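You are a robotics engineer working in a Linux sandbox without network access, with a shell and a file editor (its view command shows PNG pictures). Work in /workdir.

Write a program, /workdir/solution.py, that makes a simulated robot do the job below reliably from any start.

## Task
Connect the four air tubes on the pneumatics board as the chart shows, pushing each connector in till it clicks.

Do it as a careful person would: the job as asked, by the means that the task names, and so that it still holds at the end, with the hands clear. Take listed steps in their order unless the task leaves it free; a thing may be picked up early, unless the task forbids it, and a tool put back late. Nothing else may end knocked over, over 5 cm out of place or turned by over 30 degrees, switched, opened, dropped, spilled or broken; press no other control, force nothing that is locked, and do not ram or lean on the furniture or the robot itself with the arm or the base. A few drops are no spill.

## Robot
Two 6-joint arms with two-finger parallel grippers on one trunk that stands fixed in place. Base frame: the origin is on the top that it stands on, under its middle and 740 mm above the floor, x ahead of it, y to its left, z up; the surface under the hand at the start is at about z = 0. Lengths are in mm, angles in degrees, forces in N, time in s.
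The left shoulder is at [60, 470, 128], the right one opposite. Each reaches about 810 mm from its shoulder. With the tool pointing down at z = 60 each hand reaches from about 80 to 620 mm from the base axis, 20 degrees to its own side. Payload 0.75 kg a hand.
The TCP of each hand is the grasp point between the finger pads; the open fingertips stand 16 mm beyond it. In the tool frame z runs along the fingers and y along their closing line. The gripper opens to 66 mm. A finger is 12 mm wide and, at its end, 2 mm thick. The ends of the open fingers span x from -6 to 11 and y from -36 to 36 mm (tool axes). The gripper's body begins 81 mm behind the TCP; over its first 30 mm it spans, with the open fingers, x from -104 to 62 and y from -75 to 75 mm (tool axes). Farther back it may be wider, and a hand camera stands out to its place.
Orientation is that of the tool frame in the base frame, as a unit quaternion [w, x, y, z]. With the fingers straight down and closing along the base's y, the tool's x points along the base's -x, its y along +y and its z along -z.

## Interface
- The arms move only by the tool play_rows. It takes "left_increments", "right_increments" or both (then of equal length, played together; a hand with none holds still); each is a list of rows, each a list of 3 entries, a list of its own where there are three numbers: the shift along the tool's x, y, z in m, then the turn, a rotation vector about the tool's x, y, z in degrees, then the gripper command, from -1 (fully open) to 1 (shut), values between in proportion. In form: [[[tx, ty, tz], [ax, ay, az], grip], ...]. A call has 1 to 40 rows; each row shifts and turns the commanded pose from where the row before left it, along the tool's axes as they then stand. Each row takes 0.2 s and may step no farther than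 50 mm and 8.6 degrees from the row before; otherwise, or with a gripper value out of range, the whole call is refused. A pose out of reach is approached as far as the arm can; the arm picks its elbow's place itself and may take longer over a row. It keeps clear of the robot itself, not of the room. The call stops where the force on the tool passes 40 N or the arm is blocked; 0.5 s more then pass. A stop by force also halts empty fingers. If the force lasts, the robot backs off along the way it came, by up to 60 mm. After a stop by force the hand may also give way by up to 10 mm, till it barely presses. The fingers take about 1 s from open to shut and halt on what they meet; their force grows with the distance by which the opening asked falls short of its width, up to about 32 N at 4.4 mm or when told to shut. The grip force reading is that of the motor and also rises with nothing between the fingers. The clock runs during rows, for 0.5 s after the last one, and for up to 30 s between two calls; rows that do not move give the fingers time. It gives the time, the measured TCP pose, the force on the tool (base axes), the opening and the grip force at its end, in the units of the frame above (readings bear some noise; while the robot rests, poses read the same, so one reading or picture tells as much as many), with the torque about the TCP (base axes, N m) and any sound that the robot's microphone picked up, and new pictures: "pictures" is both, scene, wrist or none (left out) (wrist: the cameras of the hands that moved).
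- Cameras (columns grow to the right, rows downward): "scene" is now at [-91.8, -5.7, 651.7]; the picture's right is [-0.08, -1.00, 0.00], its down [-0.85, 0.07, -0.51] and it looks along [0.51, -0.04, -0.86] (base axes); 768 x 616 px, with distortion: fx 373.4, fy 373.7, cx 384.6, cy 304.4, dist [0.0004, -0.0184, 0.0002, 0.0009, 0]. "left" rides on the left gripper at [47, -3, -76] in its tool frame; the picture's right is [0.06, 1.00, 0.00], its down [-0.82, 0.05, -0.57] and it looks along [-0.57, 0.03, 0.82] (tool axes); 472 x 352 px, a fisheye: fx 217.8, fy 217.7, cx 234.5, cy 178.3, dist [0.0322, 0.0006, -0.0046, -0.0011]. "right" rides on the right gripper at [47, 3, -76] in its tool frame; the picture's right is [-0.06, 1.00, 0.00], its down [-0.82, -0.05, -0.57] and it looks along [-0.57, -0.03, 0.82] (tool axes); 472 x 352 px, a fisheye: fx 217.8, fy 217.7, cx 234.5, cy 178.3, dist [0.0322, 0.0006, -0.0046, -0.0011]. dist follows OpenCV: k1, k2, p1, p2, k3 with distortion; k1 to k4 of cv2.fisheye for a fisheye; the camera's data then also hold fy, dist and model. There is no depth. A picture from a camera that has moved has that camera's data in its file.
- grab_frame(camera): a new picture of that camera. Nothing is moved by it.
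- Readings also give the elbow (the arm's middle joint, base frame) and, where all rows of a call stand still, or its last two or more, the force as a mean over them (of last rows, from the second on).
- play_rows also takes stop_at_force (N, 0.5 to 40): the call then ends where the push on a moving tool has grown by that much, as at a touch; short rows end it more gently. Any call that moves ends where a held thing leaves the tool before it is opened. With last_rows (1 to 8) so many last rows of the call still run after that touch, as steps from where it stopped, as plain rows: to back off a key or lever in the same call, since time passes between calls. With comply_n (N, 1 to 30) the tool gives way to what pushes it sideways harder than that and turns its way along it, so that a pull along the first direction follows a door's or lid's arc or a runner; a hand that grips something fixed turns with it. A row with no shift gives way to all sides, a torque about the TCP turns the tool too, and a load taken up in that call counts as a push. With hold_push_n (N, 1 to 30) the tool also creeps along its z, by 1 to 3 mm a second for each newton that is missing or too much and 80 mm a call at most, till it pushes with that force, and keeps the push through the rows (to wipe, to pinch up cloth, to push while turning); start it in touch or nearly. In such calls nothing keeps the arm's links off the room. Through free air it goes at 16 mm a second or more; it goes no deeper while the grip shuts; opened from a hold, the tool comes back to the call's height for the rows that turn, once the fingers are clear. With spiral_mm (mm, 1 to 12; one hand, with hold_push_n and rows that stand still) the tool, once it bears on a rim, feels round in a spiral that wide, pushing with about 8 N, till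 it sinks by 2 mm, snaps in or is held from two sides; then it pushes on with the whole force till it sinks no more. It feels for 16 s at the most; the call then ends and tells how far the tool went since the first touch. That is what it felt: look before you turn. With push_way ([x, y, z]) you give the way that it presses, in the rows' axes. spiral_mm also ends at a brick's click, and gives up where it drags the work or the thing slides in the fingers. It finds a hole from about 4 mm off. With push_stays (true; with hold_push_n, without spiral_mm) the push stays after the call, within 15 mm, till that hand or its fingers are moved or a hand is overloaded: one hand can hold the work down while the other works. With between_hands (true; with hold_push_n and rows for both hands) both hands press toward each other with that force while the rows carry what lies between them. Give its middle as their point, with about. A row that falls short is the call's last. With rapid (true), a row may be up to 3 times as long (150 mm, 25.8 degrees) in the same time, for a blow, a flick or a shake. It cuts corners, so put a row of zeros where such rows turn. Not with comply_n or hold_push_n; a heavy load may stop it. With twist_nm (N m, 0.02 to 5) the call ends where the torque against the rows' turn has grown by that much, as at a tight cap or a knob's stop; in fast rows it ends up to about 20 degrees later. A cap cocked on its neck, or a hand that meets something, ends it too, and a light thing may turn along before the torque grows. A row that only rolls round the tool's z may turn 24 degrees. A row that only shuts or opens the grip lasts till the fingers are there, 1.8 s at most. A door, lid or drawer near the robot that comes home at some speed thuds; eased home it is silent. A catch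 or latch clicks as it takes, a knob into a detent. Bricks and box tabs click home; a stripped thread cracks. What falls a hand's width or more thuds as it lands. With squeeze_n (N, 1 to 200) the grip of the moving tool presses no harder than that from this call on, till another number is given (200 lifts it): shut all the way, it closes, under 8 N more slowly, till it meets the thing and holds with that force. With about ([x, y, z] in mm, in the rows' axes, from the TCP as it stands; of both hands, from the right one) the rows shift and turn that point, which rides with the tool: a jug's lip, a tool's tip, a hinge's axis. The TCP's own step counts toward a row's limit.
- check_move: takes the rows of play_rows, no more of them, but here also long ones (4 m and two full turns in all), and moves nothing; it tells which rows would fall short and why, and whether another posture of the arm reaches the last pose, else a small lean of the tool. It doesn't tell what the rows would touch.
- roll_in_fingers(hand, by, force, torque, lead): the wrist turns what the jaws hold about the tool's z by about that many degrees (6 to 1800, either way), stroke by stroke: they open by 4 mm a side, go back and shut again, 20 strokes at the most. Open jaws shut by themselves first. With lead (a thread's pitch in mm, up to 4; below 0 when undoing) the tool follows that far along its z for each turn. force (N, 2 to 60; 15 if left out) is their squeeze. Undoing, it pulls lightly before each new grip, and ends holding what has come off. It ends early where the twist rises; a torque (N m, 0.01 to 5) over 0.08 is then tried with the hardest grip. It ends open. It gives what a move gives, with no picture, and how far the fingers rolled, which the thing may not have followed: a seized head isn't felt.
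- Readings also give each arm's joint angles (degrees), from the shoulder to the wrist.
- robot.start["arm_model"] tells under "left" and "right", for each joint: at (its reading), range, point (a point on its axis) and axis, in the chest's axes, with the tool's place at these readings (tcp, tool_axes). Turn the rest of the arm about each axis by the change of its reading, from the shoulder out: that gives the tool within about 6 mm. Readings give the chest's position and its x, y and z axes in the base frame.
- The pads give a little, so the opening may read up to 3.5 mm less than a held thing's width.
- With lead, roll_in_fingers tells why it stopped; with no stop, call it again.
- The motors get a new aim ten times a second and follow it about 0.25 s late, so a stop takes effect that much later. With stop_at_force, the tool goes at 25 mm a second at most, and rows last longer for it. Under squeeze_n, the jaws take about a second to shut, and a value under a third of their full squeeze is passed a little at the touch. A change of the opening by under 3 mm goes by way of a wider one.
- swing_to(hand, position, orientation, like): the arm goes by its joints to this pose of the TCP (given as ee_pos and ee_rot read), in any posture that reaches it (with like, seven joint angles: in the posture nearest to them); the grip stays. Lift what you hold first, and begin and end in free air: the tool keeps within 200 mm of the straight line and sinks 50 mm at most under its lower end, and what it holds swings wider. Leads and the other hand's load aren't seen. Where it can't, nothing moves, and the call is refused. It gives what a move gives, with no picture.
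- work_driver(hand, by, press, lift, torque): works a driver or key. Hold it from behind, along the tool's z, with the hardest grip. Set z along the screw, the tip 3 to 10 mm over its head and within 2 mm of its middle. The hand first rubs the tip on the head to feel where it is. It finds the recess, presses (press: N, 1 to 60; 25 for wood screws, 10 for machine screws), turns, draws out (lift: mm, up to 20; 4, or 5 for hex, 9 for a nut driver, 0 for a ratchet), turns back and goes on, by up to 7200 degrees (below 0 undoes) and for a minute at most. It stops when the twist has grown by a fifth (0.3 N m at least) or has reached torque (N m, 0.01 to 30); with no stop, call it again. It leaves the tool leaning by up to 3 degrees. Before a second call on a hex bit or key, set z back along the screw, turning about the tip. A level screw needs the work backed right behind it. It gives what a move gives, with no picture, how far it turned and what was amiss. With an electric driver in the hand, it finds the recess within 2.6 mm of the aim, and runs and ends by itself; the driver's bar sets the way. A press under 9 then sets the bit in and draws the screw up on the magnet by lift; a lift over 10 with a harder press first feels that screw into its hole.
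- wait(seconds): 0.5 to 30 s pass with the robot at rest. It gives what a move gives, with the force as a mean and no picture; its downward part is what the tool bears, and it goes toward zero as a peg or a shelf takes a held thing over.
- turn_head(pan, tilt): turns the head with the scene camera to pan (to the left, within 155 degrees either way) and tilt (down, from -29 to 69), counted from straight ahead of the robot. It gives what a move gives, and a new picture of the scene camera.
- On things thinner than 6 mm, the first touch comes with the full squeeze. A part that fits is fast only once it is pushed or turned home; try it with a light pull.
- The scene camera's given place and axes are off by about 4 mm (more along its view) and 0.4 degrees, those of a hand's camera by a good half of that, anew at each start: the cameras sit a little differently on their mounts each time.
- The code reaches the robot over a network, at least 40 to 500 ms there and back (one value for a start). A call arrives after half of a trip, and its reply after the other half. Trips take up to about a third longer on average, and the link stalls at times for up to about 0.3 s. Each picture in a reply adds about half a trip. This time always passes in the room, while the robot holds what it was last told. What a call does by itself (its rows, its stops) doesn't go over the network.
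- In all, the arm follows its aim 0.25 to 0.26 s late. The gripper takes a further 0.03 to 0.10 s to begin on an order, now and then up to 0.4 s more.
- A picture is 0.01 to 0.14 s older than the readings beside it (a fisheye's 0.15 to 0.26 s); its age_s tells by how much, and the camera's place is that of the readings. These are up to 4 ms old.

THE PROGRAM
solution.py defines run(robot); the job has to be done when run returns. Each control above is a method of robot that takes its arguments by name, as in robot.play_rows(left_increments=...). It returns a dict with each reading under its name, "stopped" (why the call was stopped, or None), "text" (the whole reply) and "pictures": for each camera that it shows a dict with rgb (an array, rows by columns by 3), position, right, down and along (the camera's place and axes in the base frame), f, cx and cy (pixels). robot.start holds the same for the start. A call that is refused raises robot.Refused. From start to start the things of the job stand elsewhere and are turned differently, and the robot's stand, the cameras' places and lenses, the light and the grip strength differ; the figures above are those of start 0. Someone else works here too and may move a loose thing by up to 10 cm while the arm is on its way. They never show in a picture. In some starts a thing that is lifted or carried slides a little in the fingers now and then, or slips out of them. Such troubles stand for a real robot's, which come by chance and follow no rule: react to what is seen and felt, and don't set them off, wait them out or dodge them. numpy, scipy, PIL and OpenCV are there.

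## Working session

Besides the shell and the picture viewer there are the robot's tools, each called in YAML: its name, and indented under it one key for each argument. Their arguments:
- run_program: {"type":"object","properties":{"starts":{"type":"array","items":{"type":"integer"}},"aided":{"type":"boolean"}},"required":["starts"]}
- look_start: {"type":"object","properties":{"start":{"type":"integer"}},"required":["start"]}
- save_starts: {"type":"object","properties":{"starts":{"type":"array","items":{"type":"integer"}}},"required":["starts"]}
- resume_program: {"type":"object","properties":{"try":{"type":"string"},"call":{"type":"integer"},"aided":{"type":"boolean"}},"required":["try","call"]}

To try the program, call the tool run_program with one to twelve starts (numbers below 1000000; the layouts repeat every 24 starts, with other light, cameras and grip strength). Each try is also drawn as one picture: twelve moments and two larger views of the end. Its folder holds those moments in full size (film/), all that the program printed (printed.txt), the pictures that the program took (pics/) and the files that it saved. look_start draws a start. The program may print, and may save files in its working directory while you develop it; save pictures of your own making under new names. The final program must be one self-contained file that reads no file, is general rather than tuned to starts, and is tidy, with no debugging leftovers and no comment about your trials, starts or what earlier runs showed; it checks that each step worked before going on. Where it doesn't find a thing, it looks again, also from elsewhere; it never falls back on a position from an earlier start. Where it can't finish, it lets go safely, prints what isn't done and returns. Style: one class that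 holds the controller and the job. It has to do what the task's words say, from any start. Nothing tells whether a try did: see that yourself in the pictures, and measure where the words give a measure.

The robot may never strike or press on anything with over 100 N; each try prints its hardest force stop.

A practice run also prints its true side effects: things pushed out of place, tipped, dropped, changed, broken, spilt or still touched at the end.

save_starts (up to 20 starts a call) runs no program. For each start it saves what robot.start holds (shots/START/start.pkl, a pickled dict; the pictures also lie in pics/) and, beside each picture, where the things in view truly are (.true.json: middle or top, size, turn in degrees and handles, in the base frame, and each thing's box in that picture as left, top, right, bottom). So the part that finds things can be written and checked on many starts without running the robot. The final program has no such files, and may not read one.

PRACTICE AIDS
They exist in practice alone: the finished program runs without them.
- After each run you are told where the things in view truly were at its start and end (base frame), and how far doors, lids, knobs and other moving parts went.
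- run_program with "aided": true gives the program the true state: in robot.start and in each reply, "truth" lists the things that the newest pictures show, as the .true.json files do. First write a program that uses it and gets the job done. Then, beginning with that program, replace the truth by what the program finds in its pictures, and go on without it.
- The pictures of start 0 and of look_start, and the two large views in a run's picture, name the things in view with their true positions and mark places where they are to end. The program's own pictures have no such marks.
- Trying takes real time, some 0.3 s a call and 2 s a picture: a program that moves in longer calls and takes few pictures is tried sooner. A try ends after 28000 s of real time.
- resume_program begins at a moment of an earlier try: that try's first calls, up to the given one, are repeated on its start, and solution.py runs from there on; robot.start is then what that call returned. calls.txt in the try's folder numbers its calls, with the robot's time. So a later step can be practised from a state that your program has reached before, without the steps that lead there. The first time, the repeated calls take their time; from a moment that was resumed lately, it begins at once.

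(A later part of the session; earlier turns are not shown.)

```bash
cd /workdir && ls && ls src dev && wc -l src/* && cat mk.sh && cat src/a_head.py
```

```text
dev
mk.sh
pics
runs
shots
solution.py
src
start0
v
dev:
ba1.pkl
ba1.py
ba2.pkl
ba2.py
ba3.pkl
ba3.py
ba4.py
base.py
c1.py
c2.py
c3.py
c4.py
c5.py
c6.py
dbg.py
e1.py
e2.py
e3.py
e4.py
e5.py
e6.py
e7.py
e8.py
e9.py
geo.py
jl.py
k1.py
kin.py
l.sh
mont.py
ok.py
ortho.py
p1.py
rec.py
res.py
show.py
st.py
st2.py
stiff.py
sv.py
t1.py
t10.py
t2.py
t3.py
t4.py
t5.py
t6.py
t7.py
t8.py
t9.py
v.py
x1.py

src:
a_head.py
b_core.py
c_job.py
  192 src/a_head.py
  499 src/b_core.py
  651 src/c_job.py
 1342 total
#!/bin/bash
cd /workdir; cat src/a_head.py src/b_core.py src/c_job.py "$@" > solution.py; python -c "import ast;ast.parse(open('solution.py').read())"; wc -l solution.py
"""Connects the four air tubes on the pneumatics board as the chart shows.

The scene camera finds the board, reads the chart and finds the loose connectors. Each hand
camera is calibrated against its own fingers and against the row of ports. One connector after
the other is then picked from the table, lined up with its port by sight, felt into the bore,
pushed till it clicks and tried with a light pull. Lengths are in mm, angles in degrees.
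"""
from itertools import permutations, product

import cv2
import numpy as np
from scipy import ndimage
from scipy.optimize import least_squares
from scipy.spatial.transform import Rotation

HANDS = ("left", "right")
COLOURS = ("yellow", "blue", "red", "black")
UP = np.array([0.0, 0.0, 1.0])
MOST_STEPS = 32

# The board, in its own frame: origin on the table under the mouth of port G, x into the ports.
PORTS = {"G": 0, "P1": -80, "P2": -125, "1": -215, "4": -260, "2": -305, "A": -385, "B": -485}
PORT_HEIGHT = 42.0
RING_RADIUS, BORE_RADIUS, RING_DEPTH = 6.8, 4.0, 2.5
SEAT_DEPTH = 13.5
CHART_FOOT, CHART_LEAN = 82.0, 29.0
TAPE, WALL = 88.0, -707.0            # y of the yellow line and of the wall
OBSTACLES = np.array([              # lowest and highest corner
    [[-2, -535, 0], [70, 48, 20]],        # rail
    [[8, -510, 0], [62, 25, 80]],         # blocks
    [[12, -28, 0], [55, 28, 125]],        # gauge
    [[18, -128, 0], [50, -78, 96]],       # supply handle
    [[18, -302, 0], [58, -242, 132]],     # valve lever
    [[-400, 140, 0], [120, 900, 60]],     # the neighbour's things
], float)

# A connector along its axis, from the middle of its coloured body: start, end, radius.
BODY, COLLAR, STEM, TUBE = (-11.5, 11.5, 6.5), (-15.0, -11.5, 4.6), (11.5, 23.0, 3.0), (-32.0, -15.0, 2.6)
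BEHIND_COLLAR = 22.0                # where the tube is gripped, from the middle of the body
DISC = np.array([[[x, y, 0.0] for x in range(-12, 13, 4) for y in range(-12, 13, 4) if np.hypot(x, y) < 13.0]])
LOOP_DEPTH, TUBE_SPAN = 168.0, 235.0    # how far a plugged tube hangs out; how far apart its ends lie easily

# The arms.
SHOULDERS = {"left": np.array([60.0, 470.0, 128.0]), "right": np.array([60.0, -470.0, 128.0])}
MIRROR = {"left": -1.0, "right": 1.0}
UPPER_ARM, FOREARM, HAND_LENGTH = np.array([60.0, 0.0, 300.0]), 300.0, 199.75
FLANGE = np.array([[0.0, 0.0, 1.0], [0.0, 1.0, 0.0], [-1.0, 0.0, 0.0]])
SLACK = np.array([0.3, 0.4, 0.45, 0.15, 0.15, 0.1])         # friction: degrees to either side
SOFTNESS = np.array([0.75, 0.18, 0.25, 0.8, 0.35, 1.0])     # degrees per N m
FULL_OPENING, PICK_OPENING = 66.0, 25.0
PUSH_FORCE, HOME_FORCE, PULL_FORCE = 23.5, 31.0, 11.0      # on the connector's body, behind its collar, to try it
TRUNK = np.array([-40.0, 0.0])
REACH, LONGEST_LEAD = 600.0, 80.0    # from shoulder to wrist; from the TCP to its commanded place
TILTS = (30.0, 22.0, 38.0, 14.0, 6.0, -5.0, -15.0, -25.0)
ROLLS = (0.0, 10.0, 20.0, 30.0, -10.0, -20.0, -30.0)
HAND_BODY = np.array([[x, y, -81.0] for x in np.linspace(-104, 62, 7) for y in np.linspace(-75, 75, 7)])
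FINGERTIPS = np.array([[x, y, 16.0] for x in (-6.0, 10.0) for y in (-15.0, 15.0)])
# A finger as the hand camera sees it (tool frame, y from its pad): two corners of its end first.
FINGER = np.array([[10.0, 0.6, 16.2], [-1.0, 0.5, 13.4], [-24.5, 7.0, -55.3], [-24.5, 7.0, -79.3],
                   [20.0, 70.0, -69.3], [21.5, 70.0, -36.8], [20.0, 10.0, -36.8]])
# Where the tip is aimed, from the middle of the ring, at one attempt after the other.
SEARCH = np.array([[0, 0, 0], [0, 0, 0], [0, 0, 0], [0, 0, 2], [0, 0, -2], [0, 2, 0], [0, -2, 0], [0, 0, 0]], float)
# Where a hand stands to calibrate its arm on the ports: x, y, z in the board's frame, yaw, tilt.
LOOKOUTS = {"left": [(-110, -70, 190, -25, 35), (-70, -110, 130, -25, 40), (-75, -10, 130, 0, 25)],
            "right": [(-110, -300, 190, 0, 32), (-70, -400, 130, 15, 28), (-70, -200, 125, -15, 40),
                      (-70, -90, 135, 20, 25)]}


class Setback(Exception):
    """A step went wrong; the job lets go, looks again and goes on."""


def turn(axis, degrees):
    """Rotation matrix about the x, y or z axis."""
    c, s = np.cos(np.radians(degrees)), np.sin(np.radians(degrees))
    return np.array({"x": [[1, 0, 0], [0, c, -s], [0, s, c]],
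                     "y": [[c, 0, s], [0, 1, 0], [-s, 0, c]],
                     "z": [[c, -s, 0], [s, c, 0], [0, 0, 1]]}[axis], float)


def spin(vector):
    """Rotation matrix of a rotation vector in degrees."""
    return Rotation.from_rotvec(vector, degrees=True).as_matrix()


def wrap(degrees):
    return (degrees + 180.0) % 360.0 - 180.0


def attitude(yaw, tilt, roll=0.0):
    """Tool axes with the fingers leaning forward by tilt, rolled about the heading yaw."""
    return turn("z", yaw) @ turn("x", roll) @ turn("y", -tilt) @ np.diag([-1.0, 1.0, -1.0])


def stations(poses, spacing):
    """The poses after the first, with more on the straight way between those that lie far apart."""
    for (start, start_axes), (goal, goal_axes) in zip(poses, poses[1:]):
        rotation = Rotation.from_matrix(start_axes.T @ goal_axes).as_rotvec(degrees=True)
        for share in np.linspace(0.0, 1.0, int(np.linalg.norm(goal - start) / spacing) + 2)[1:]:
            yield start + share * (goal - start), start_axes @ spin(share * rotation)


def forward(hand, joints):
    """Place and axes of the TCP at these six joint angles."""
    sign = MIRROR[hand]
    axes = turn("z", sign * joints[0]) @ turn("y", joints[1])
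    place = SHOULDERS[hand] + axes @ UPPER_ARM
    axes = axes @ turn("y", joints[2] - 90.0)
    place = place + FOREARM * axes[:, 0]
    axes = axes @ turn("x", sign * joints[3]) @ turn("y", joints[4]) @ turn("x", sign * joints[5])
    return place + HAND_LENGTH * axes[:, 0], axes @ FLANGE


def elbow_at(hand, joints):
    """The top of the upper arm."""
    return SHOULDERS[hand] + turn("z", MIRROR[hand] * joints[0]) @ turn("y", joints[1]) @ (UPPER_ARM[2] * UP)


def inverse(hand, place, axes):
    """Joint angles for a TCP pose, with the wrist bent downward; None if out of reach."""
    sign, upper = MIRROR[hand], np.linalg.norm(UPPER_ARM)
    wrist = place - HAND_LENGTH * axes[:, 2] - SHOULDERS[hand]
    span = np.linalg.norm(wrist)
    if not 20.0 < span < upper + FOREARM - 1.0:
        return None
    crank = np.degrees(np.arctan2(UPPER_ARM[0], UPPER_ARM[2]))
    waist = np.degrees(np.arctan2(wrist[1], wrist[0]))
    shoulder = np.degrees(np.arccos(wrist[2] / span)
                          - np.arccos((upper ** 2 + span ** 2 - FOREARM ** 2) / (2 * upper * span))) - crank
    elbow = np.degrees(np.arccos((span ** 2 - upper ** 2 - FOREARM ** 2) / (2 * upper * FOREARM))) + crank
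    rest = (turn("z", waist) @ turn("y", shoulder + elbow - 90.0)).T @ axes @ FLANGE.T
    roll, pitch, twist = np.degrees([np.arctan2(rest[1, 0], -rest[2, 0]), np.arccos(np.clip(rest[0, 0], -1, 1)),
                                     np.arctan2(rest[0, 1], rest[0, 2])])
    return np.array([sign * waist, shoulder, elbow, sign * roll, pitch, sign * twist])


def derivative(function, at, step=1e-3):
    """Numerical Jacobian."""
    here = function(at)
    return np.stack([(function(at + step * unit) - here) / step for unit in np.eye(len(at))], axis=-1)


def project(view, points):
    """Pixels at which a view shows these points."""
    x, y, z = ((np.reshape(points, (-1, 3)) - view["origin"]) @ view["axes"]).T
    k = view["dist"]
    if view["model"] == "fisheye":
        radius = np.hypot(x, y) + 1e-9
        angle = np.arctan2(radius, z)
        scale = angle * np.polyval([k[3], k[2], k[1], k[0], 1.0], angle ** 2) / radius
        a, b = x * scale, y * scale
    else:
        x, y = x / z, y / z
        r2 = x * x + y * y
        scale = np.polyval([k[4], k[1], k[0], 1.0], r2)
        a = x * scale + 2 * k[2] * x * y + k[3] * (r2 + 2 * x * x)
        b = y * scale + 2 * k[3] * x * y + k[2] * (r2 + 2 * y * y)
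    return np.stack([a * view["f"] + view["cx"], b * view["fy"] + view["cy"]], axis=1)


def sample(view, image, points):
    """What an image of this view holds at a two-dimensional array of points."""
    pixels = project(view, points).reshape(*points.shape[:2], 2).astype(np.float32)
    return cv2.remap(image, pixels[..., 0], pixels[..., 1], cv2.INTER_LINEAR)


def lattice(origin, first, first_steps, second, second_steps):
    """A two-dimensional array of points on a plane."""
    return (origin + np.multiply.outer(first_steps, first)[:, None]
            + np.multiply.outer(second_steps, second)[None])


def cylinder(view, centre, axis, part):
    """Pixels of both end circles of a cylinder (start, end, radius) along an axis."""
    side = np.cross(axis, centre - view["origin"] + 1e-6)
    side /= np.linalg.norm(side)
    angles = np.linspace(0.0, 2 * np.pi, 20, endpoint=False)
    rim = part[2] * (np.outer(np.cos(angles), side) + np.outer(np.sin(angles), np.cross(side, axis)))
    return project(view, np.concatenate([centre + part[0] * axis + rim, centre + part[1] * axis + rim]))


def depth_inside(pixels, outline):
    """How far pixels lie inside the convex hull of an outline; negative outside."""
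    corners = outline[cv2.convexHull(outline.astype(np.float32), returnPoints=False).ravel()]
    edges = np.roll(corners, -1, axis=0) - corners
    normals = np.stack([-edges[:, 1], edges[:, 0]], axis=1) / (np.linalg.norm(edges, axis=1)[:, None] + 1e-9)
    return (pixels @ normals.T - (corners * normals).sum(axis=1)).min(axis=1)


def ramp(value, low, high):
    """0 at low, 1 at high."""
    return np.clip((value - low) / (high - low), 0.0, 1.0)
```

```bash
cd /workdir && cat src/b_core.py
```

```text
class TubeJob:
    """The controller of both arms and the job that it does."""

    def __init__(self, robot):
        self.robot = robot
        self.reply = robot.start
        self.home = {hand: self.read_pose(hand) for hand in HANDS}
        self.aim = dict(self.home)
        self.opening = {hand: FULL_OPENING for hand in HANDS}
        self.lag = {hand: np.zeros(6) for hand in HANDS}
        self.heading = {hand: np.zeros(6) for hand in HANDS}
        self.mount = {hand: self.given_mount(hand) for hand in HANDS}
        # What is not known exactly: x, y and yaw of the board, then for each arm the errors of
        # its six joint readings and the shift of its hand along the tool axes.
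        self.state = np.zeros(21)
        self.spread = np.diag(np.array([6, 6, 0.6] + 2 * [1, 1, 1, 2.5, 2.5, 3.5, 7, 3, 4]) ** 2)
        self.calibrated = set()
        self.wiring = {}
        self.plugged = set()
        self.held = None
        self.clicked = False
        self.order = []
        self.troubles = []
        self.shifted = []
        self.pushed = []

    def note(self, text):
        print(f"[{self.reply['t']:6.1f} s] {text}")

    # ------------------------------------------------------------------ where the hands are

    def read_pose(self, hand):
        w, x, y, z = self.reply[hand + "_ee_rot"]
        return np.array(self.reply[hand + "_ee_pos"], float), Rotation.from_quat([x, y, z, w]).as_matrix()

    def read_joints(self, hand):
        """The joint readings, refined so that they agree with the finer reading of the TCP."""
        joints = np.delete(np.array(self.reply[hand + "_joint angles"], float), 2)
        slope = derivative(lambda q: forward(hand, q)[0], joints)
        return joints + np.linalg.pinv(slope) @ (self.read_pose(hand)[0] - forward(hand, joints)[0])

    @staticmethod
    def arm_errors(hand, state):
        first = 3 + 9 * HANDS.index(hand)
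        return state[first:first + 6], state[first + 6:first + 9]

    def true_pose(self, hand, joints, state):
        offsets, shift = self.arm_errors(hand, state)
        place, axes = forward(hand, joints + offsets)
        return place + axes @ shift, axes

    def pose(self, hand):
        """Where the TCP is believed to be."""
        return self.true_pose(hand, self.read_joints(hand), self.state)

    def joints_for(self, hand, place, axes):
        """The joint readings at which the TCP truly has this pose, or None."""
        offsets, shift = self.arm_errors(hand, self.state)
        joints = inverse(hand, place - axes @ shift, axes)
        return None if joints is None else joints - offsets

    def on_board(self, point, state=None):
        """From the board's frame to the base frame."""
        x, y, yaw = (self.state if state is None else state)[:3]
        return np.array([x, y, 0.0]) + np.asarray(point, float) @ turn("z", yaw).T

    def from_board(self, point):
        """From the base frame to the board's frame."""
        return (point - self.on_board([0, 0, 0])) @ turn("z", self.state[2])

    def mouth(self, port):
        return self.on_board([0.0, PORTS[port], PORT_HEIGHT])

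    def inward(self):
        """The direction in which the connectors go in."""
        return turn("z", self.state[2])[:, 0]

    def learn(self, miss, doubt):
        """Improves the state from something felt: miss(state) is zero but for this doubt."""
        slope = derivative(miss, self.state)
        gain = self.spread @ slope.T @ np.linalg.inv(slope @ self.spread @ slope.T + doubt ** 2 * np.eye(len(slope)))
        self.state = self.state - gain @ miss(self.state)
        self.spread = self.spread - gain @ slope @ self.spread

    # ------------------------------------------------------------------ moving

    def wall_gap(self, hand, joints):
        """How far the top of the upper arm is from the wall."""
        return self.from_board(elbow_at(hand, joints))[1] - WALL

    def rows_to(self, hand, joints, step):
        """Rows that take the commanded pose straight to that of these joint angles."""
        (place, axes), (goal, goal_axes) = self.aim[hand], forward(hand, joints)
        rotation = Rotation.from_matrix(axes.T @ goal_axes).as_rotvec(degrees=True)
        count = int(max(np.linalg.norm(goal - place) / step, np.linalg.norm(rotation) / 7.0)) + 1
        self.aim[hand] = goal, goal_axes
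        return [[((axes @ spin(rotation * k / count)).T @ (goal - place) / count / 1000.0).tolist(),
                 (rotation / count).tolist(), self.grip(hand)] for k in range(count)]

    def grip(self, hand):
        return float(1.0 - 2.0 * self.opening[hand] / FULL_OPENING)

    def still(self, hand, count):
        return [[[0.0, 0.0, 0.0], [0.0, 0.0, 0.0], self.grip(hand)]] * count

    def play(self, hand, rows, pictures="none", **options):
        for first in range(0, len(rows), 40):
            wanted = pictures if first + 40 >= len(rows) else "none"
            options.update({hand + "_increments": rows[first:first + 40], "pictures": wanted})
            self.reply = self.robot.play_rows(**options)
            self.clicked |= any(sound in str(self.reply.get("heard")) for sound in ("snap", "click"))
            if self.reply["stopped"] or any("out of reach" in key for key in self.reply):
                self.aim[hand] = self.read_pose(hand)
                self.heading[hand] = np.zeros(6)
                raise Setback(f"the {hand} arm stopped: {self.reply['stopped'] or 'out of reach'}")

    @staticmethod
    def nearest(joints, near):
        """The same pose with the wrist bent the way that is nearest to the given angles."""
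        flipped = joints * [1, 1, 1, 1, -1, 1] + [0, 0, 0, 180, 0, 180]
        return near + min(wrap(joints - near), wrap(flipped - near), key=np.linalg.norm)

    def goal_joints(self, hand, place, axes, near):
        """The joint readings for a true pose; it gives way where it is too far or the arm would lean on the wall."""
        wrist = place - HAND_LENGTH * axes[:, 2] - SHOULDERS[hand]
        joints = self.joints_for(hand, place - wrist * max(0.0, 1.0 - (REACH - 2.0) / np.linalg.norm(wrist)), axes)
        if joints is None:
            raise Setback(f"the {hand} arm cannot reach {np.round(place)}")
        while joints[1] < 0.0 and self.wall_gap(hand, joints) < 62.0:
            joints = joints + [0.0, 0.25, -0.25, 0.0, 0.0, 0.0]
        offsets = self.arm_errors(hand, self.state)[0]
        return self.nearest(joints + offsets, near + offsets) - offsets

    def move(self, hand, *poses, step=30.0, pictures="none", free=True, **options):
        """Goes through true poses, allowing for joint friction. Free moves also learn the sag."""
        rows, goal = [], self.read_joints(hand)
        for place, axes in stations([self.pose(hand), *poses], 80.0):
            start, goal = goal, self.goal_joints(hand, place, axes, goal)
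            self.heading[hand] = np.where(abs(goal - start) > 0.25, np.sign(goal - start), self.heading[hand])
            rows += self.rows_to(hand, goal + self.lag[hand] + self.heading[hand] * SLACK, step)
        self.play(hand, rows + self.still(hand, 2 if len(rows) > 2 or pictures != "none" else 0), pictures, **options)
        if free:
            self.lag[hand] += 0.8 * np.clip(goal - self.read_joints(hand), -1.5, 1.5)

    def creep(self, hand, pose_at, progress, stride, arrived):
        """Follows the line pose_at(progress) in small steps till arrived(the progress after each step).

        Gives by how much the commanded joint angles led the true ones while the hand still moved.
        """
        joints = self.read_joints(hand)
        command = self.nearest(inverse(hand, *self.aim[hand]), joints)
        track, leads = [progress()], [command - joints]
        while len(track) < 30 and not arrived(track):
            command = command + 0.8 * (self.goal_joints(hand, *pose_at(track[-1] + stride), joints) - joints)
            self.play(hand, self.rows_to(hand, command, 10.0))
            joints = self.read_joints(hand)
            track.append(progress())
            leads.append(command - joints)
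        return np.mean(leads[-7:-3] or leads, axis=0)

    def set_opening(self, hand, opening):
        self.opening[hand] = opening
        self.play(hand, self.still(hand, 2))

    def width(self, hand):
        return self.reply[hand + "_grip_width"]

    # ------------------------------------------------------------------ pictures

    def given_mount(self, hand):
        """Place and axes of a hand camera in the tool frame."""
        view = self.view_of(self.robot.start["pictures"][hand])
        place, axes = self.read_pose(hand)
        return axes.T @ (view["origin"] - place), axes.T @ view["axes"]

    @staticmethod
    def view_of(picture):
        left, _, right = np.linalg.svd(np.array([picture["right"], picture["down"], picture["along"]], float).T)
        return dict(picture, origin=np.array(picture["position"], float), axes=left @ right)

    def from_hand(self, hand, view, pose):
        """The view as it stands when the TCP has this pose."""
        return dict(view, origin=pose[0] + pose[1] @ self.mount[hand][0], axes=pose[1] @ self.mount[hand][1])

    def finger_outlines(self, hand, view):
        view = self.from_hand(hand, view, (np.zeros(3), np.eye(3)))
        return [project(view, (FINGER + [0.0, self.width(hand) / 2, 0.0]) * [1, side, 1]) for side in (-1, 1)]

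    def picture(self, camera):
        if camera not in (self.reply.get("pictures") or {}):
            self.reply = dict(self.reply, pictures=self.robot.grab_frame(camera=camera)["pictures"])
        return self.reply["pictures"][camera]

    def look(self, camera):
        """A view with its colours balanced on the table, a map for each colour and one of what is usable."""
        view = self.view_of(self.picture(camera))
        rgb = view["rgb"].astype(np.float32)
        usable = np.ones(rgb.shape[:2], np.float32)
        if camera in HANDS:
            view = self.from_hand(camera, view, self.pose(camera))
            rows, columns = np.indices(usable.shape)
            usable[np.hypot(columns - view["cx"], rows - view["cy"]) > 1.04 * view["f"]] = 0.0
            for outline in self.finger_outlines(camera, view):
                cv2.fillPoly(usable, [np.round(outline).astype(np.int32)], 0.0)
        edge = self.state[0] - 15.0 if self.state[0] else 350.0
        table = lattice(np.zeros(3), [1, 0, 0], np.arange(150.0, edge, 6.0), [0, 1, 0], np.arange(-450.0, 120.0, 6.0))
        shades = sample(view, rgb, table)[sample(view, usable, table) > 0.99]
        shades = shades if len(shades) > 20 else rgb[:60, 150:320].reshape(-1, 3)
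        rgb *= (np.array([100.0, 125.0, 115.0]) / np.maximum(np.median(shades, axis=0), 1.0)).astype(np.float32)
        red, green, blue = cv2.split(rgb)
        total = red + green + blue + 60.0
        view.update(rgb=rgb, usable=usable,
                    blue=ramp((2 * blue - red - green) / total, 0.25, 0.55),
                    red=ramp((2 * red - green - blue) / total, 0.1, 0.5),
                    yellow=ramp((red + green - 2 * blue) / total, 0.1, 0.45))
        view["yellow"] *= ramp(green / (red + 1.0), 0.5, 0.7)
        view["red"] *= 1.0 - ramp(green / (red + 1.0), 0.55, 0.75)
        level = np.maximum(2 * green - (red + blue) / 2, rgb.max(axis=2) - 10.0)     # shadows stay green
        size = 45 if camera in HANDS else 17
        ground = cv2.morphologyEx(level, cv2.MORPH_CLOSE, cv2.getStructuringElement(cv2.MORPH_ELLIPSE, (size, size)))
        view["black"] = ramp((np.minimum(ground, 135.0) - level) / np.clip(ground - 35.0, 30.0, 100.0), 0.4, 0.75)
        view["black"] *= 1.0 - cv2.dilate(np.maximum(view["blue"], view["red"]), np.ones((3, 3)))
        if camera in HANDS:
            red, green, blue = cv2.split(cv2.GaussianBlur(rgb, (0, 0), 0.8))
            view["black"] *= ramp((green - (red + blue) / 2) / (green + 10.0), 0.125, 0.085)
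        else:
            view["black"] *= ramp(ground, 70.0, 95.0)
        return view

    # ------------------------------------------------------------------ the board and the chart

    def find_board(self, view):
        """Matches the row of blue port rings; true if it was found."""
        xs, ys = np.arange(280.0, 580.0), np.arange(-640.0, 230.0)
        blue = sample(view, view["blue"], lattice(PORT_HEIGHT * UP, [1, 0, 0], xs, [0, 1, 0], ys))
        spots = np.clip(cv2.GaussianBlur(blue, (0, 0), 4) - cv2.GaussianBlur(blue, (0, 0), 9), 0.0, 0.2)
        best = (0.0,)
        for yaw in np.arange(-12.0, 12.1, 0.5):
            shifts = np.outer(list(PORTS.values()), turn("z", yaw)[:2, 1])
            score = sum(cv2.warpAffine(spots, np.float32([[1, 0, -dy], [0, 1, -dx]]), spots.shape[::-1])
                        for dx, dy in shifts)
            score = cv2.GaussianBlur(score, (0, 0), 2)
            row, column = np.unravel_index(score.argmax(), score.shape)
            best = max(best, (score[row, column], xs[row], ys[column], yaw))
        if best[0] > 0.95:
            self.state[:3] = best[1:]
        return best[0] > 0.95

    def read_chart(self, view):
        """Reads the colours of the eight lines that hang from the chart's ports; true if it could."""
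        up = turn("z", self.state[2]) @ turn("y", CHART_LEAN)[:, 2]
        points = lattice(self.on_board([CHART_FOOT, 0, 0]), up, np.arange(60.0, 280.0),
                         turn("z", self.state[2])[:, 1], np.arange(120.0, -600.0, -1.0))
        light = sample(view, view["rgb"], points).min(axis=2)
        paper = cv2.morphologyEx(light, cv2.MORPH_CLOSE, np.ones((1, 19)))
        lines = cv2.erode(1.0 - light / (paper + 1.0), np.ones((11, 1))) * (paper > 80.0) > 0.35
        maps = np.stack([sample(view, view[colour], points) for colour in COLOURS[:3]] + [0.0 * light + 0.25])
        readings = []
        for row, ink in enumerate(lines):
            runs = [run for run, in ndimage.find_objects(ndimage.label(ink)[0])]
            names = [COLOURS[maps[:, row, run].mean(axis=1).argmax()] for run in runs]
            readings += [tuple(names[k:k + 8]) for k in range(len(runs) - 7)
                         if sorted(names[k:k + 8]) == sorted(2 * COLOURS) and runs[k + 7].start - runs[k].start < 400]
        best = max(set(readings), key=readings.count, default=None)
        if readings.count(best) >= 5:
            self.wiring = dict(zip(PORTS, best))
        return bool(self.wiring)

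    # ------------------------------------------------------------------ calibrating an arm

    def learn_mount(self, hand, views):
        """Shifts a hand camera so that the fingertips lie where its pictures show them."""
        light = np.max([view["rgb"].max(axis=2) for view in views], axis=0)
        fingers = ramp(light, 110.0, 65.0).astype(np.float32)
        seen = []
        for outline in self.finger_outlines(hand, views[0]):
            corner = np.round(outline[0]).astype(int) - [25, 12]
            shape = np.zeros((60, 50), np.uint8)
            cv2.fillPoly(shape, [np.round((outline - corner) * 16).astype(np.int32)], 255, cv2.LINE_AA, 4)
            window = fingers[corner[1] - 16:corner[1] + 76, corner[0] - 16:corner[0] + 66]
            misfit = cv2.matchTemplate(window, shape.astype(np.float32) / 255.0, cv2.TM_SQDIFF)
            weights = np.exp(np.maximum((misfit.min() - misfit) / 8.0, -30.0))
            seen.append(outline[0] + np.array(ndimage.center_of_mass(weights))[::-1] - 16.0)
        place, axes = self.mount[hand]

        def residual(shift):
            self.mount[hand] = place + shift, axes
            tips = [outline[0] for outline in self.finger_outlines(hand, views[0])]
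            return np.concatenate([np.ravel(tips) - np.ravel(seen), shift / 2.0])

        residual(least_squares(residual, np.zeros(3)).x)

    @staticmethod
    def ring_spots(view):
        """Middle and radius of each compact blue spot that is wholly in view."""
        clear = cv2.erode(view["usable"], np.ones((7, 7)), borderValue=0.0)
        spots = []
        for contour in cv2.findContours(np.uint8(view["blue"] > 0.5), cv2.RETR_EXTERNAL, cv2.CHAIN_APPROX_NONE)[0]:
            moments = cv2.moments(cv2.convexHull(contour))
            radius = cv2.minEnclosingCircle(contour)[1] + 0.5
            if moments["m00"] > max(12.0, 0.9 * radius ** 2) and clear[contour[:, 0, 1], contour[:, 0, 0]].all():
                spots.append([moments["m10"] / moments["m00"], moments["m01"] / moments["m00"], radius])
        return np.reshape(spots, (-1, 3))

    def sight_rail(self, hand, view, joints):
        """Improves the state from the free port rings in a hand camera's view (a Kalman update)."""
        rings = np.array([[RING_DEPTH / 2, y, PORT_HEIGHT] for port, y in PORTS.items() if port not in self.plugged])
        spots = self.ring_spots(view)
        if len(rings) < 2 or len(spots) < 2:
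            return 0

        def predict(state):         # the last six entries: how this one pose strays from the model
            place, axes = self.true_pose(hand, joints, state)
            pose = place + state[21:24], spin(state[24:]) @ axes
            return project(self.from_hand(hand, view, pose), self.on_board(rings, state))

        prior = np.concatenate([self.state, np.zeros(6)])
        spread = np.diag(np.array([0.0] * 21 + [1.3] * 3 + [0.3] * 3) ** 2)
        spread[:21, :21] = self.spread
        sizes = view["f"] * RING_RADIUS / np.linalg.norm(self.on_board(rings) - view["origin"], axis=1)
        pairs = [(ring, spot) for ring, size in enumerate(sizes) for spot in range(len(spots))
                 if 0.7 * size < spots[spot, 2] < 1.35 * size + 1.0]
        expected, slope = predict(prior), derivative(predict, prior)

        def update(matches, about, expected, slope):
            rows = np.concatenate([slope[ring] for ring, _ in matches])
            misses = np.concatenate([spots[spot, :2] - expected[ring] for ring, spot in matches])
            gain = spread @ rows.T @ np.linalg.inv(rows @ spread @ rows.T + np.eye(len(rows)))
            return prior + gain @ (misses + rows @ (about - prior)), spread - gain @ rows @ spread

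        def support(pair, state, spread):
            ring, spot = pair
            miss = spots[spot, :2] - expected[ring] - slope[ring] @ (state - prior)
            scatter = slope[ring] @ spread @ slope[ring].T + 4.0 * np.eye(2)
            return 9.0 - 0.5 * (miss @ np.linalg.solve(scatter, miss) + np.log(np.linalg.det(scatter)))

        best = (0.0, [])
        for pair in pairs:
            matches, total, gained = [], 0.0, support(pair, prior, spread)
            while gained > (0.0 if matches else -4.0):
                matches, total = matches + [pair], total + gained
                state, narrowed = update(matches, prior, expected, slope)
                gained, pair = max([(support(other, state, narrowed), other) for other in pairs
                                    if all(other[0] != ring and other[1] != spot for ring, spot in matches)],
                                   default=(0.0, None))
            best = max(best, (total, matches))
        matches = best[1]
        if len(matches) < (2 if hand in self.calibrated else 3):
            return 0
        state = prior
        for _ in range(3):
            state, narrowed = update(matches, state, predict(state), derivative(predict, state))
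        self.state, self.spread = state[:21], narrowed[:21, :21]
        return len(matches)

    # ------------------------------------------------------------------ seeing connectors

    @staticmethod
    def pixels_round(view, outline, margin):
        """Usable pixels near an outline."""
        low = np.maximum(outline.min(axis=0) - margin, 0).astype(int)
        high = np.minimum(outline.max(axis=0) + margin + 1, view["usable"].shape[::-1]).astype(int)
        rows, columns = np.nonzero(view["usable"][low[1]:max(high[1], 0), low[0]:max(high[0], 0)])
        pixels = np.stack([columns, rows], axis=1) + low
        return pixels[depth_inside(pixels, outline) > -margin]

    @staticmethod
    def body_shape(view, pixels, centre, axis, blur):
        """How much of each pixel shows a connector's coloured body."""
        shape = ramp(depth_inside(pixels, cylinder(view, centre, axis, BODY)), -blur, blur)
        if axis @ (centre - view["origin"]) > 0:
            shape *= ramp(depth_inside(pixels, cylinder(view, centre, axis, COLLAR)), blur, -blur)
        return shape

    def evidence(self, view, colour, centre, axis, blur, mate):
        """The pixels round a connector, how much of its colour they show and how much each counts.

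        With mate 1 or -1, the other end of the tube lies close along its left or right side.
        """
        scale = view["f"] / np.linalg.norm(centre - view["origin"])
        outline = cylinder(view, centre, axis, BODY)
        blur = max(blur * scale, 1.2)
        pixels = self.pixels_round(view, outline, blur + 3.0 * scale)
        pixels = pixels[::1 + len(pixels) // 1500]
        seen = view[colour][pixels[:, 1], pixels[:, 0]]
        weight = 1.0 - self.foreign(view, colour)[pixels[:, 1], pixels[:, 0]] * (1.0 - seen)
        outside = ramp(depth_inside(pixels, outline), 1.0, -1.0)
        others = [cylinder(view, centre, axis, part) for part in ((TUBE, STEM) if colour == "black" else (TUBE,))]
        if mate:
            others.append(cylinder(view, centre + 14.0 * mate * np.cross(UP, axis), axis, (-30.0, 30.0, 8.0)))
        for other in others:
            weight *= 1.0 - outside * ramp(depth_inside(pixels, other), -2.0, 0.0)
        return view, pixels, seen, weight, blur

    @staticmethod
    def foreign(view, colour):
        return np.max([view[other] for other in COLOURS if other != colour], axis=0)

    def fit_body(self, views, colour, placed, stiffness, mate=0):
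        """Fits a connector whose centre and axis are placed(change); stiffness keeps the change small.

        Gives the change, and for the last view a score up to 1 and the share of the body that is covered.
        """
        change = np.zeros(len(stiffness))
        for coarse in (2.5, 0.0):
            proofs = [self.evidence(view, colour, *placed(change), coarse, mate) for view in views]

            def residual(change):
                return np.concatenate([weight * (self.body_shape(view, pixels, *placed(change), blur) - seen)
                                       for view, pixels, seen, weight, blur in proofs] + [stiffness * change])

            change = change + least_squares(lambda more: residual(change + more), 0.0 * change,
                                            lambda more: derivative(residual, change + more, 0.02),
                                            max_nfev=14, ftol=1e-3).x
        view, pixels, seen, weight, blur = proofs[-1]
        shape = self.body_shape(view, pixels, *placed(change), blur)
        inside, outside = weight * (shape > 0.8), weight * (shape < 0.05)
        if inside.sum() < 0.35 * (shape > 0.8).sum() + 3.0 or not outside.any():
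            return change, 0.0, 1.0
        score = np.average(seen, weights=inside) - np.average(seen, weights=outside)
        return change, score, 1.0 - inside.sum() / (shape > 0.8).sum()

    def fit_loose(self, views, connector):
        """Fits a loose connector anew. Its height and pitch are only changed where two views tell them."""
        def changed(change):
            x, y, yaw, z, pitch = np.pad(change, (0, 5 - len(change)))
            return dict(connector, centre=connector["centre"] + [x, y, z],
                        yaw=wrap(connector["yaw"] + 4.0 * yaw), pitch=connector["pitch"] + 4.0 * pitch)

        def placed(change):
            moved = changed(change)
            return moved["centre"], (turn("z", moved["yaw"]) @ turn("y", -moved["pitch"]))[:, 0]

        stiffness = np.array([0.01, 0.01, 0.01] + ([0.5, 3.0] if len(views) > 1 else []))
        change, score, covered = self.fit_body(views, connector["colour"], placed, stiffness, connector["mate"])
        return dict(changed(change), score=score, covered=covered)

    def tube_behind(self, view, colour, centre, yaw):
        """How plainly a tube leaves this connector on the side opposite to yaw."""
        axes = turn("z", yaw)
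        points = lattice(centre - 1.0 * UP, -axes[:, 0], np.arange(19.0, 42.0, 2.0), axes[:, 1], np.arange(-4.0, 4.1))
        on_table = self.from_board(points)[..., 0] < -8.0
        return float((sample(view, view[colour] * view["usable"], points) * on_table).max(axis=1).mean())

    def work_area(self, points, colour):
        """Whether points lie on the open table in front of the rail, off the tape and the robot's feet."""
        board = self.from_board(points)
        inside = (board[..., 0] < -7.0) & (board[..., 1] < (TAPE - 12.0 if colour == "yellow" else TAPE + 40.0))
        inside &= board[..., 1] > WALL + 60.0
        for foot, radius in [(np.zeros(3), 100.0)] + [(shoulder, 125.0) for shoulder in SHOULDERS.values()]:
            inside &= np.linalg.norm((points - foot)[..., :2], axis=-1) > radius
        return inside

    def find_connectors(self, view, colour, near=None):
        """The loose connectors of a colour in a view, the plainest first; all over the table or near a point."""
        if near is None:
            xs, ys = np.arange(70.0, self.state[0] + 20.0, 2.0), np.arange(-620.0, 260.0, 2.0)
        else:
            xs, ys = np.arange(-60.0, 61.0, 2.0) + near[0], np.arange(-60.0, 61.0, 2.0) + near[1]
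        points = lattice(BODY[2] * UP, [1, 0, 0], xs, [0, 1, 0], ys)
        paint = sample(view, view[colour] * view["usable"], points)
        blobs = cv2.GaussianBlur(paint, (0, 0), 2.0)
        peaks = (blobs == ndimage.maximum_filter(blobs, 9)) & (blobs > 0.45)
        peaks &= cv2.blur(paint, (25, 25)) < 0.45
        found = []
        for point in points[peaks & self.work_area(points, colour)]:
            if any(np.linalg.norm(point - other["centre"]) < 11.0 for other in found):
                continue
            fits = [self.connector_at(view, colour, point)]
            if fits[0]["score"] < 0.75 and sample(view, view[colour], point + DISC).mean() > 0.4:
                fits += [self.connector_at(view, colour, point, mate) for mate in (1, -1)]
            for fit in sorted(fits, key=lambda fit: -fit["score"]):
                if fit["score"] > 0.5 and all(np.linalg.norm(fit["centre"] - one["centre"]) > 10.0 for one in found):
                    found.append(fit)
        return sorted(found, key=lambda connector: -connector["score"])

    def connector_at(self, view, colour, point, mate=0):
        """The connector that fits a spot of colour best; with mate, as one of two that lie side by side."""
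        starts = product(point + DISC[0] if mate else [point], np.arange(0.0, 360.0, 15.0))
        centre, yaw = max(starts, key=lambda start: self.lies_along(view, colour, *start, mate))
        fit = self.fit_loose([view], dict(colour=colour, centre=centre, yaw=yaw, pitch=0.0, mate=mate))
        if fit["score"] < 0.3 or not self.work_area(fit["centre"], colour):
            return dict(fit, score=0.0)
        tubes = [self.tube_behind(view, colour, fit["centre"], fit["yaw"] + flip) for flip in (0, 180)]
        if tubes[1] > tubes[0]:
            fit = self.fit_loose([view], dict(fit, yaw=fit["yaw"] + 180.0, mate=-mate))
        doubt = 0.3 * min(tubes) + max(0.0, 0.3 - max(tubes)) + 0.15 * abs(mate) + 0.3 * fit["covered"]
        return dict(fit, score=fit["score"] - doubt)

    @staticmethod
    def lies_along(view, colour, point, yaw, mate):
        """A rough score for a connector at this point with this heading."""
        axes = turn("z", yaw)
        paint = sample(view, view[colour], lattice(point, axes[:, 0], np.arange(-30.0, 11.0, 4.0),
                                                   axes[:, 1], np.array([-10.0, -4.0, 0.0, 4.0, 10.0])))
        beside = [side for side in (0, 4) if side != 2 + 2 * mate]
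        return paint[5:, 1:4].mean() - paint[5:, beside].mean() + 0.3 * paint[:3, 2].mean()
```

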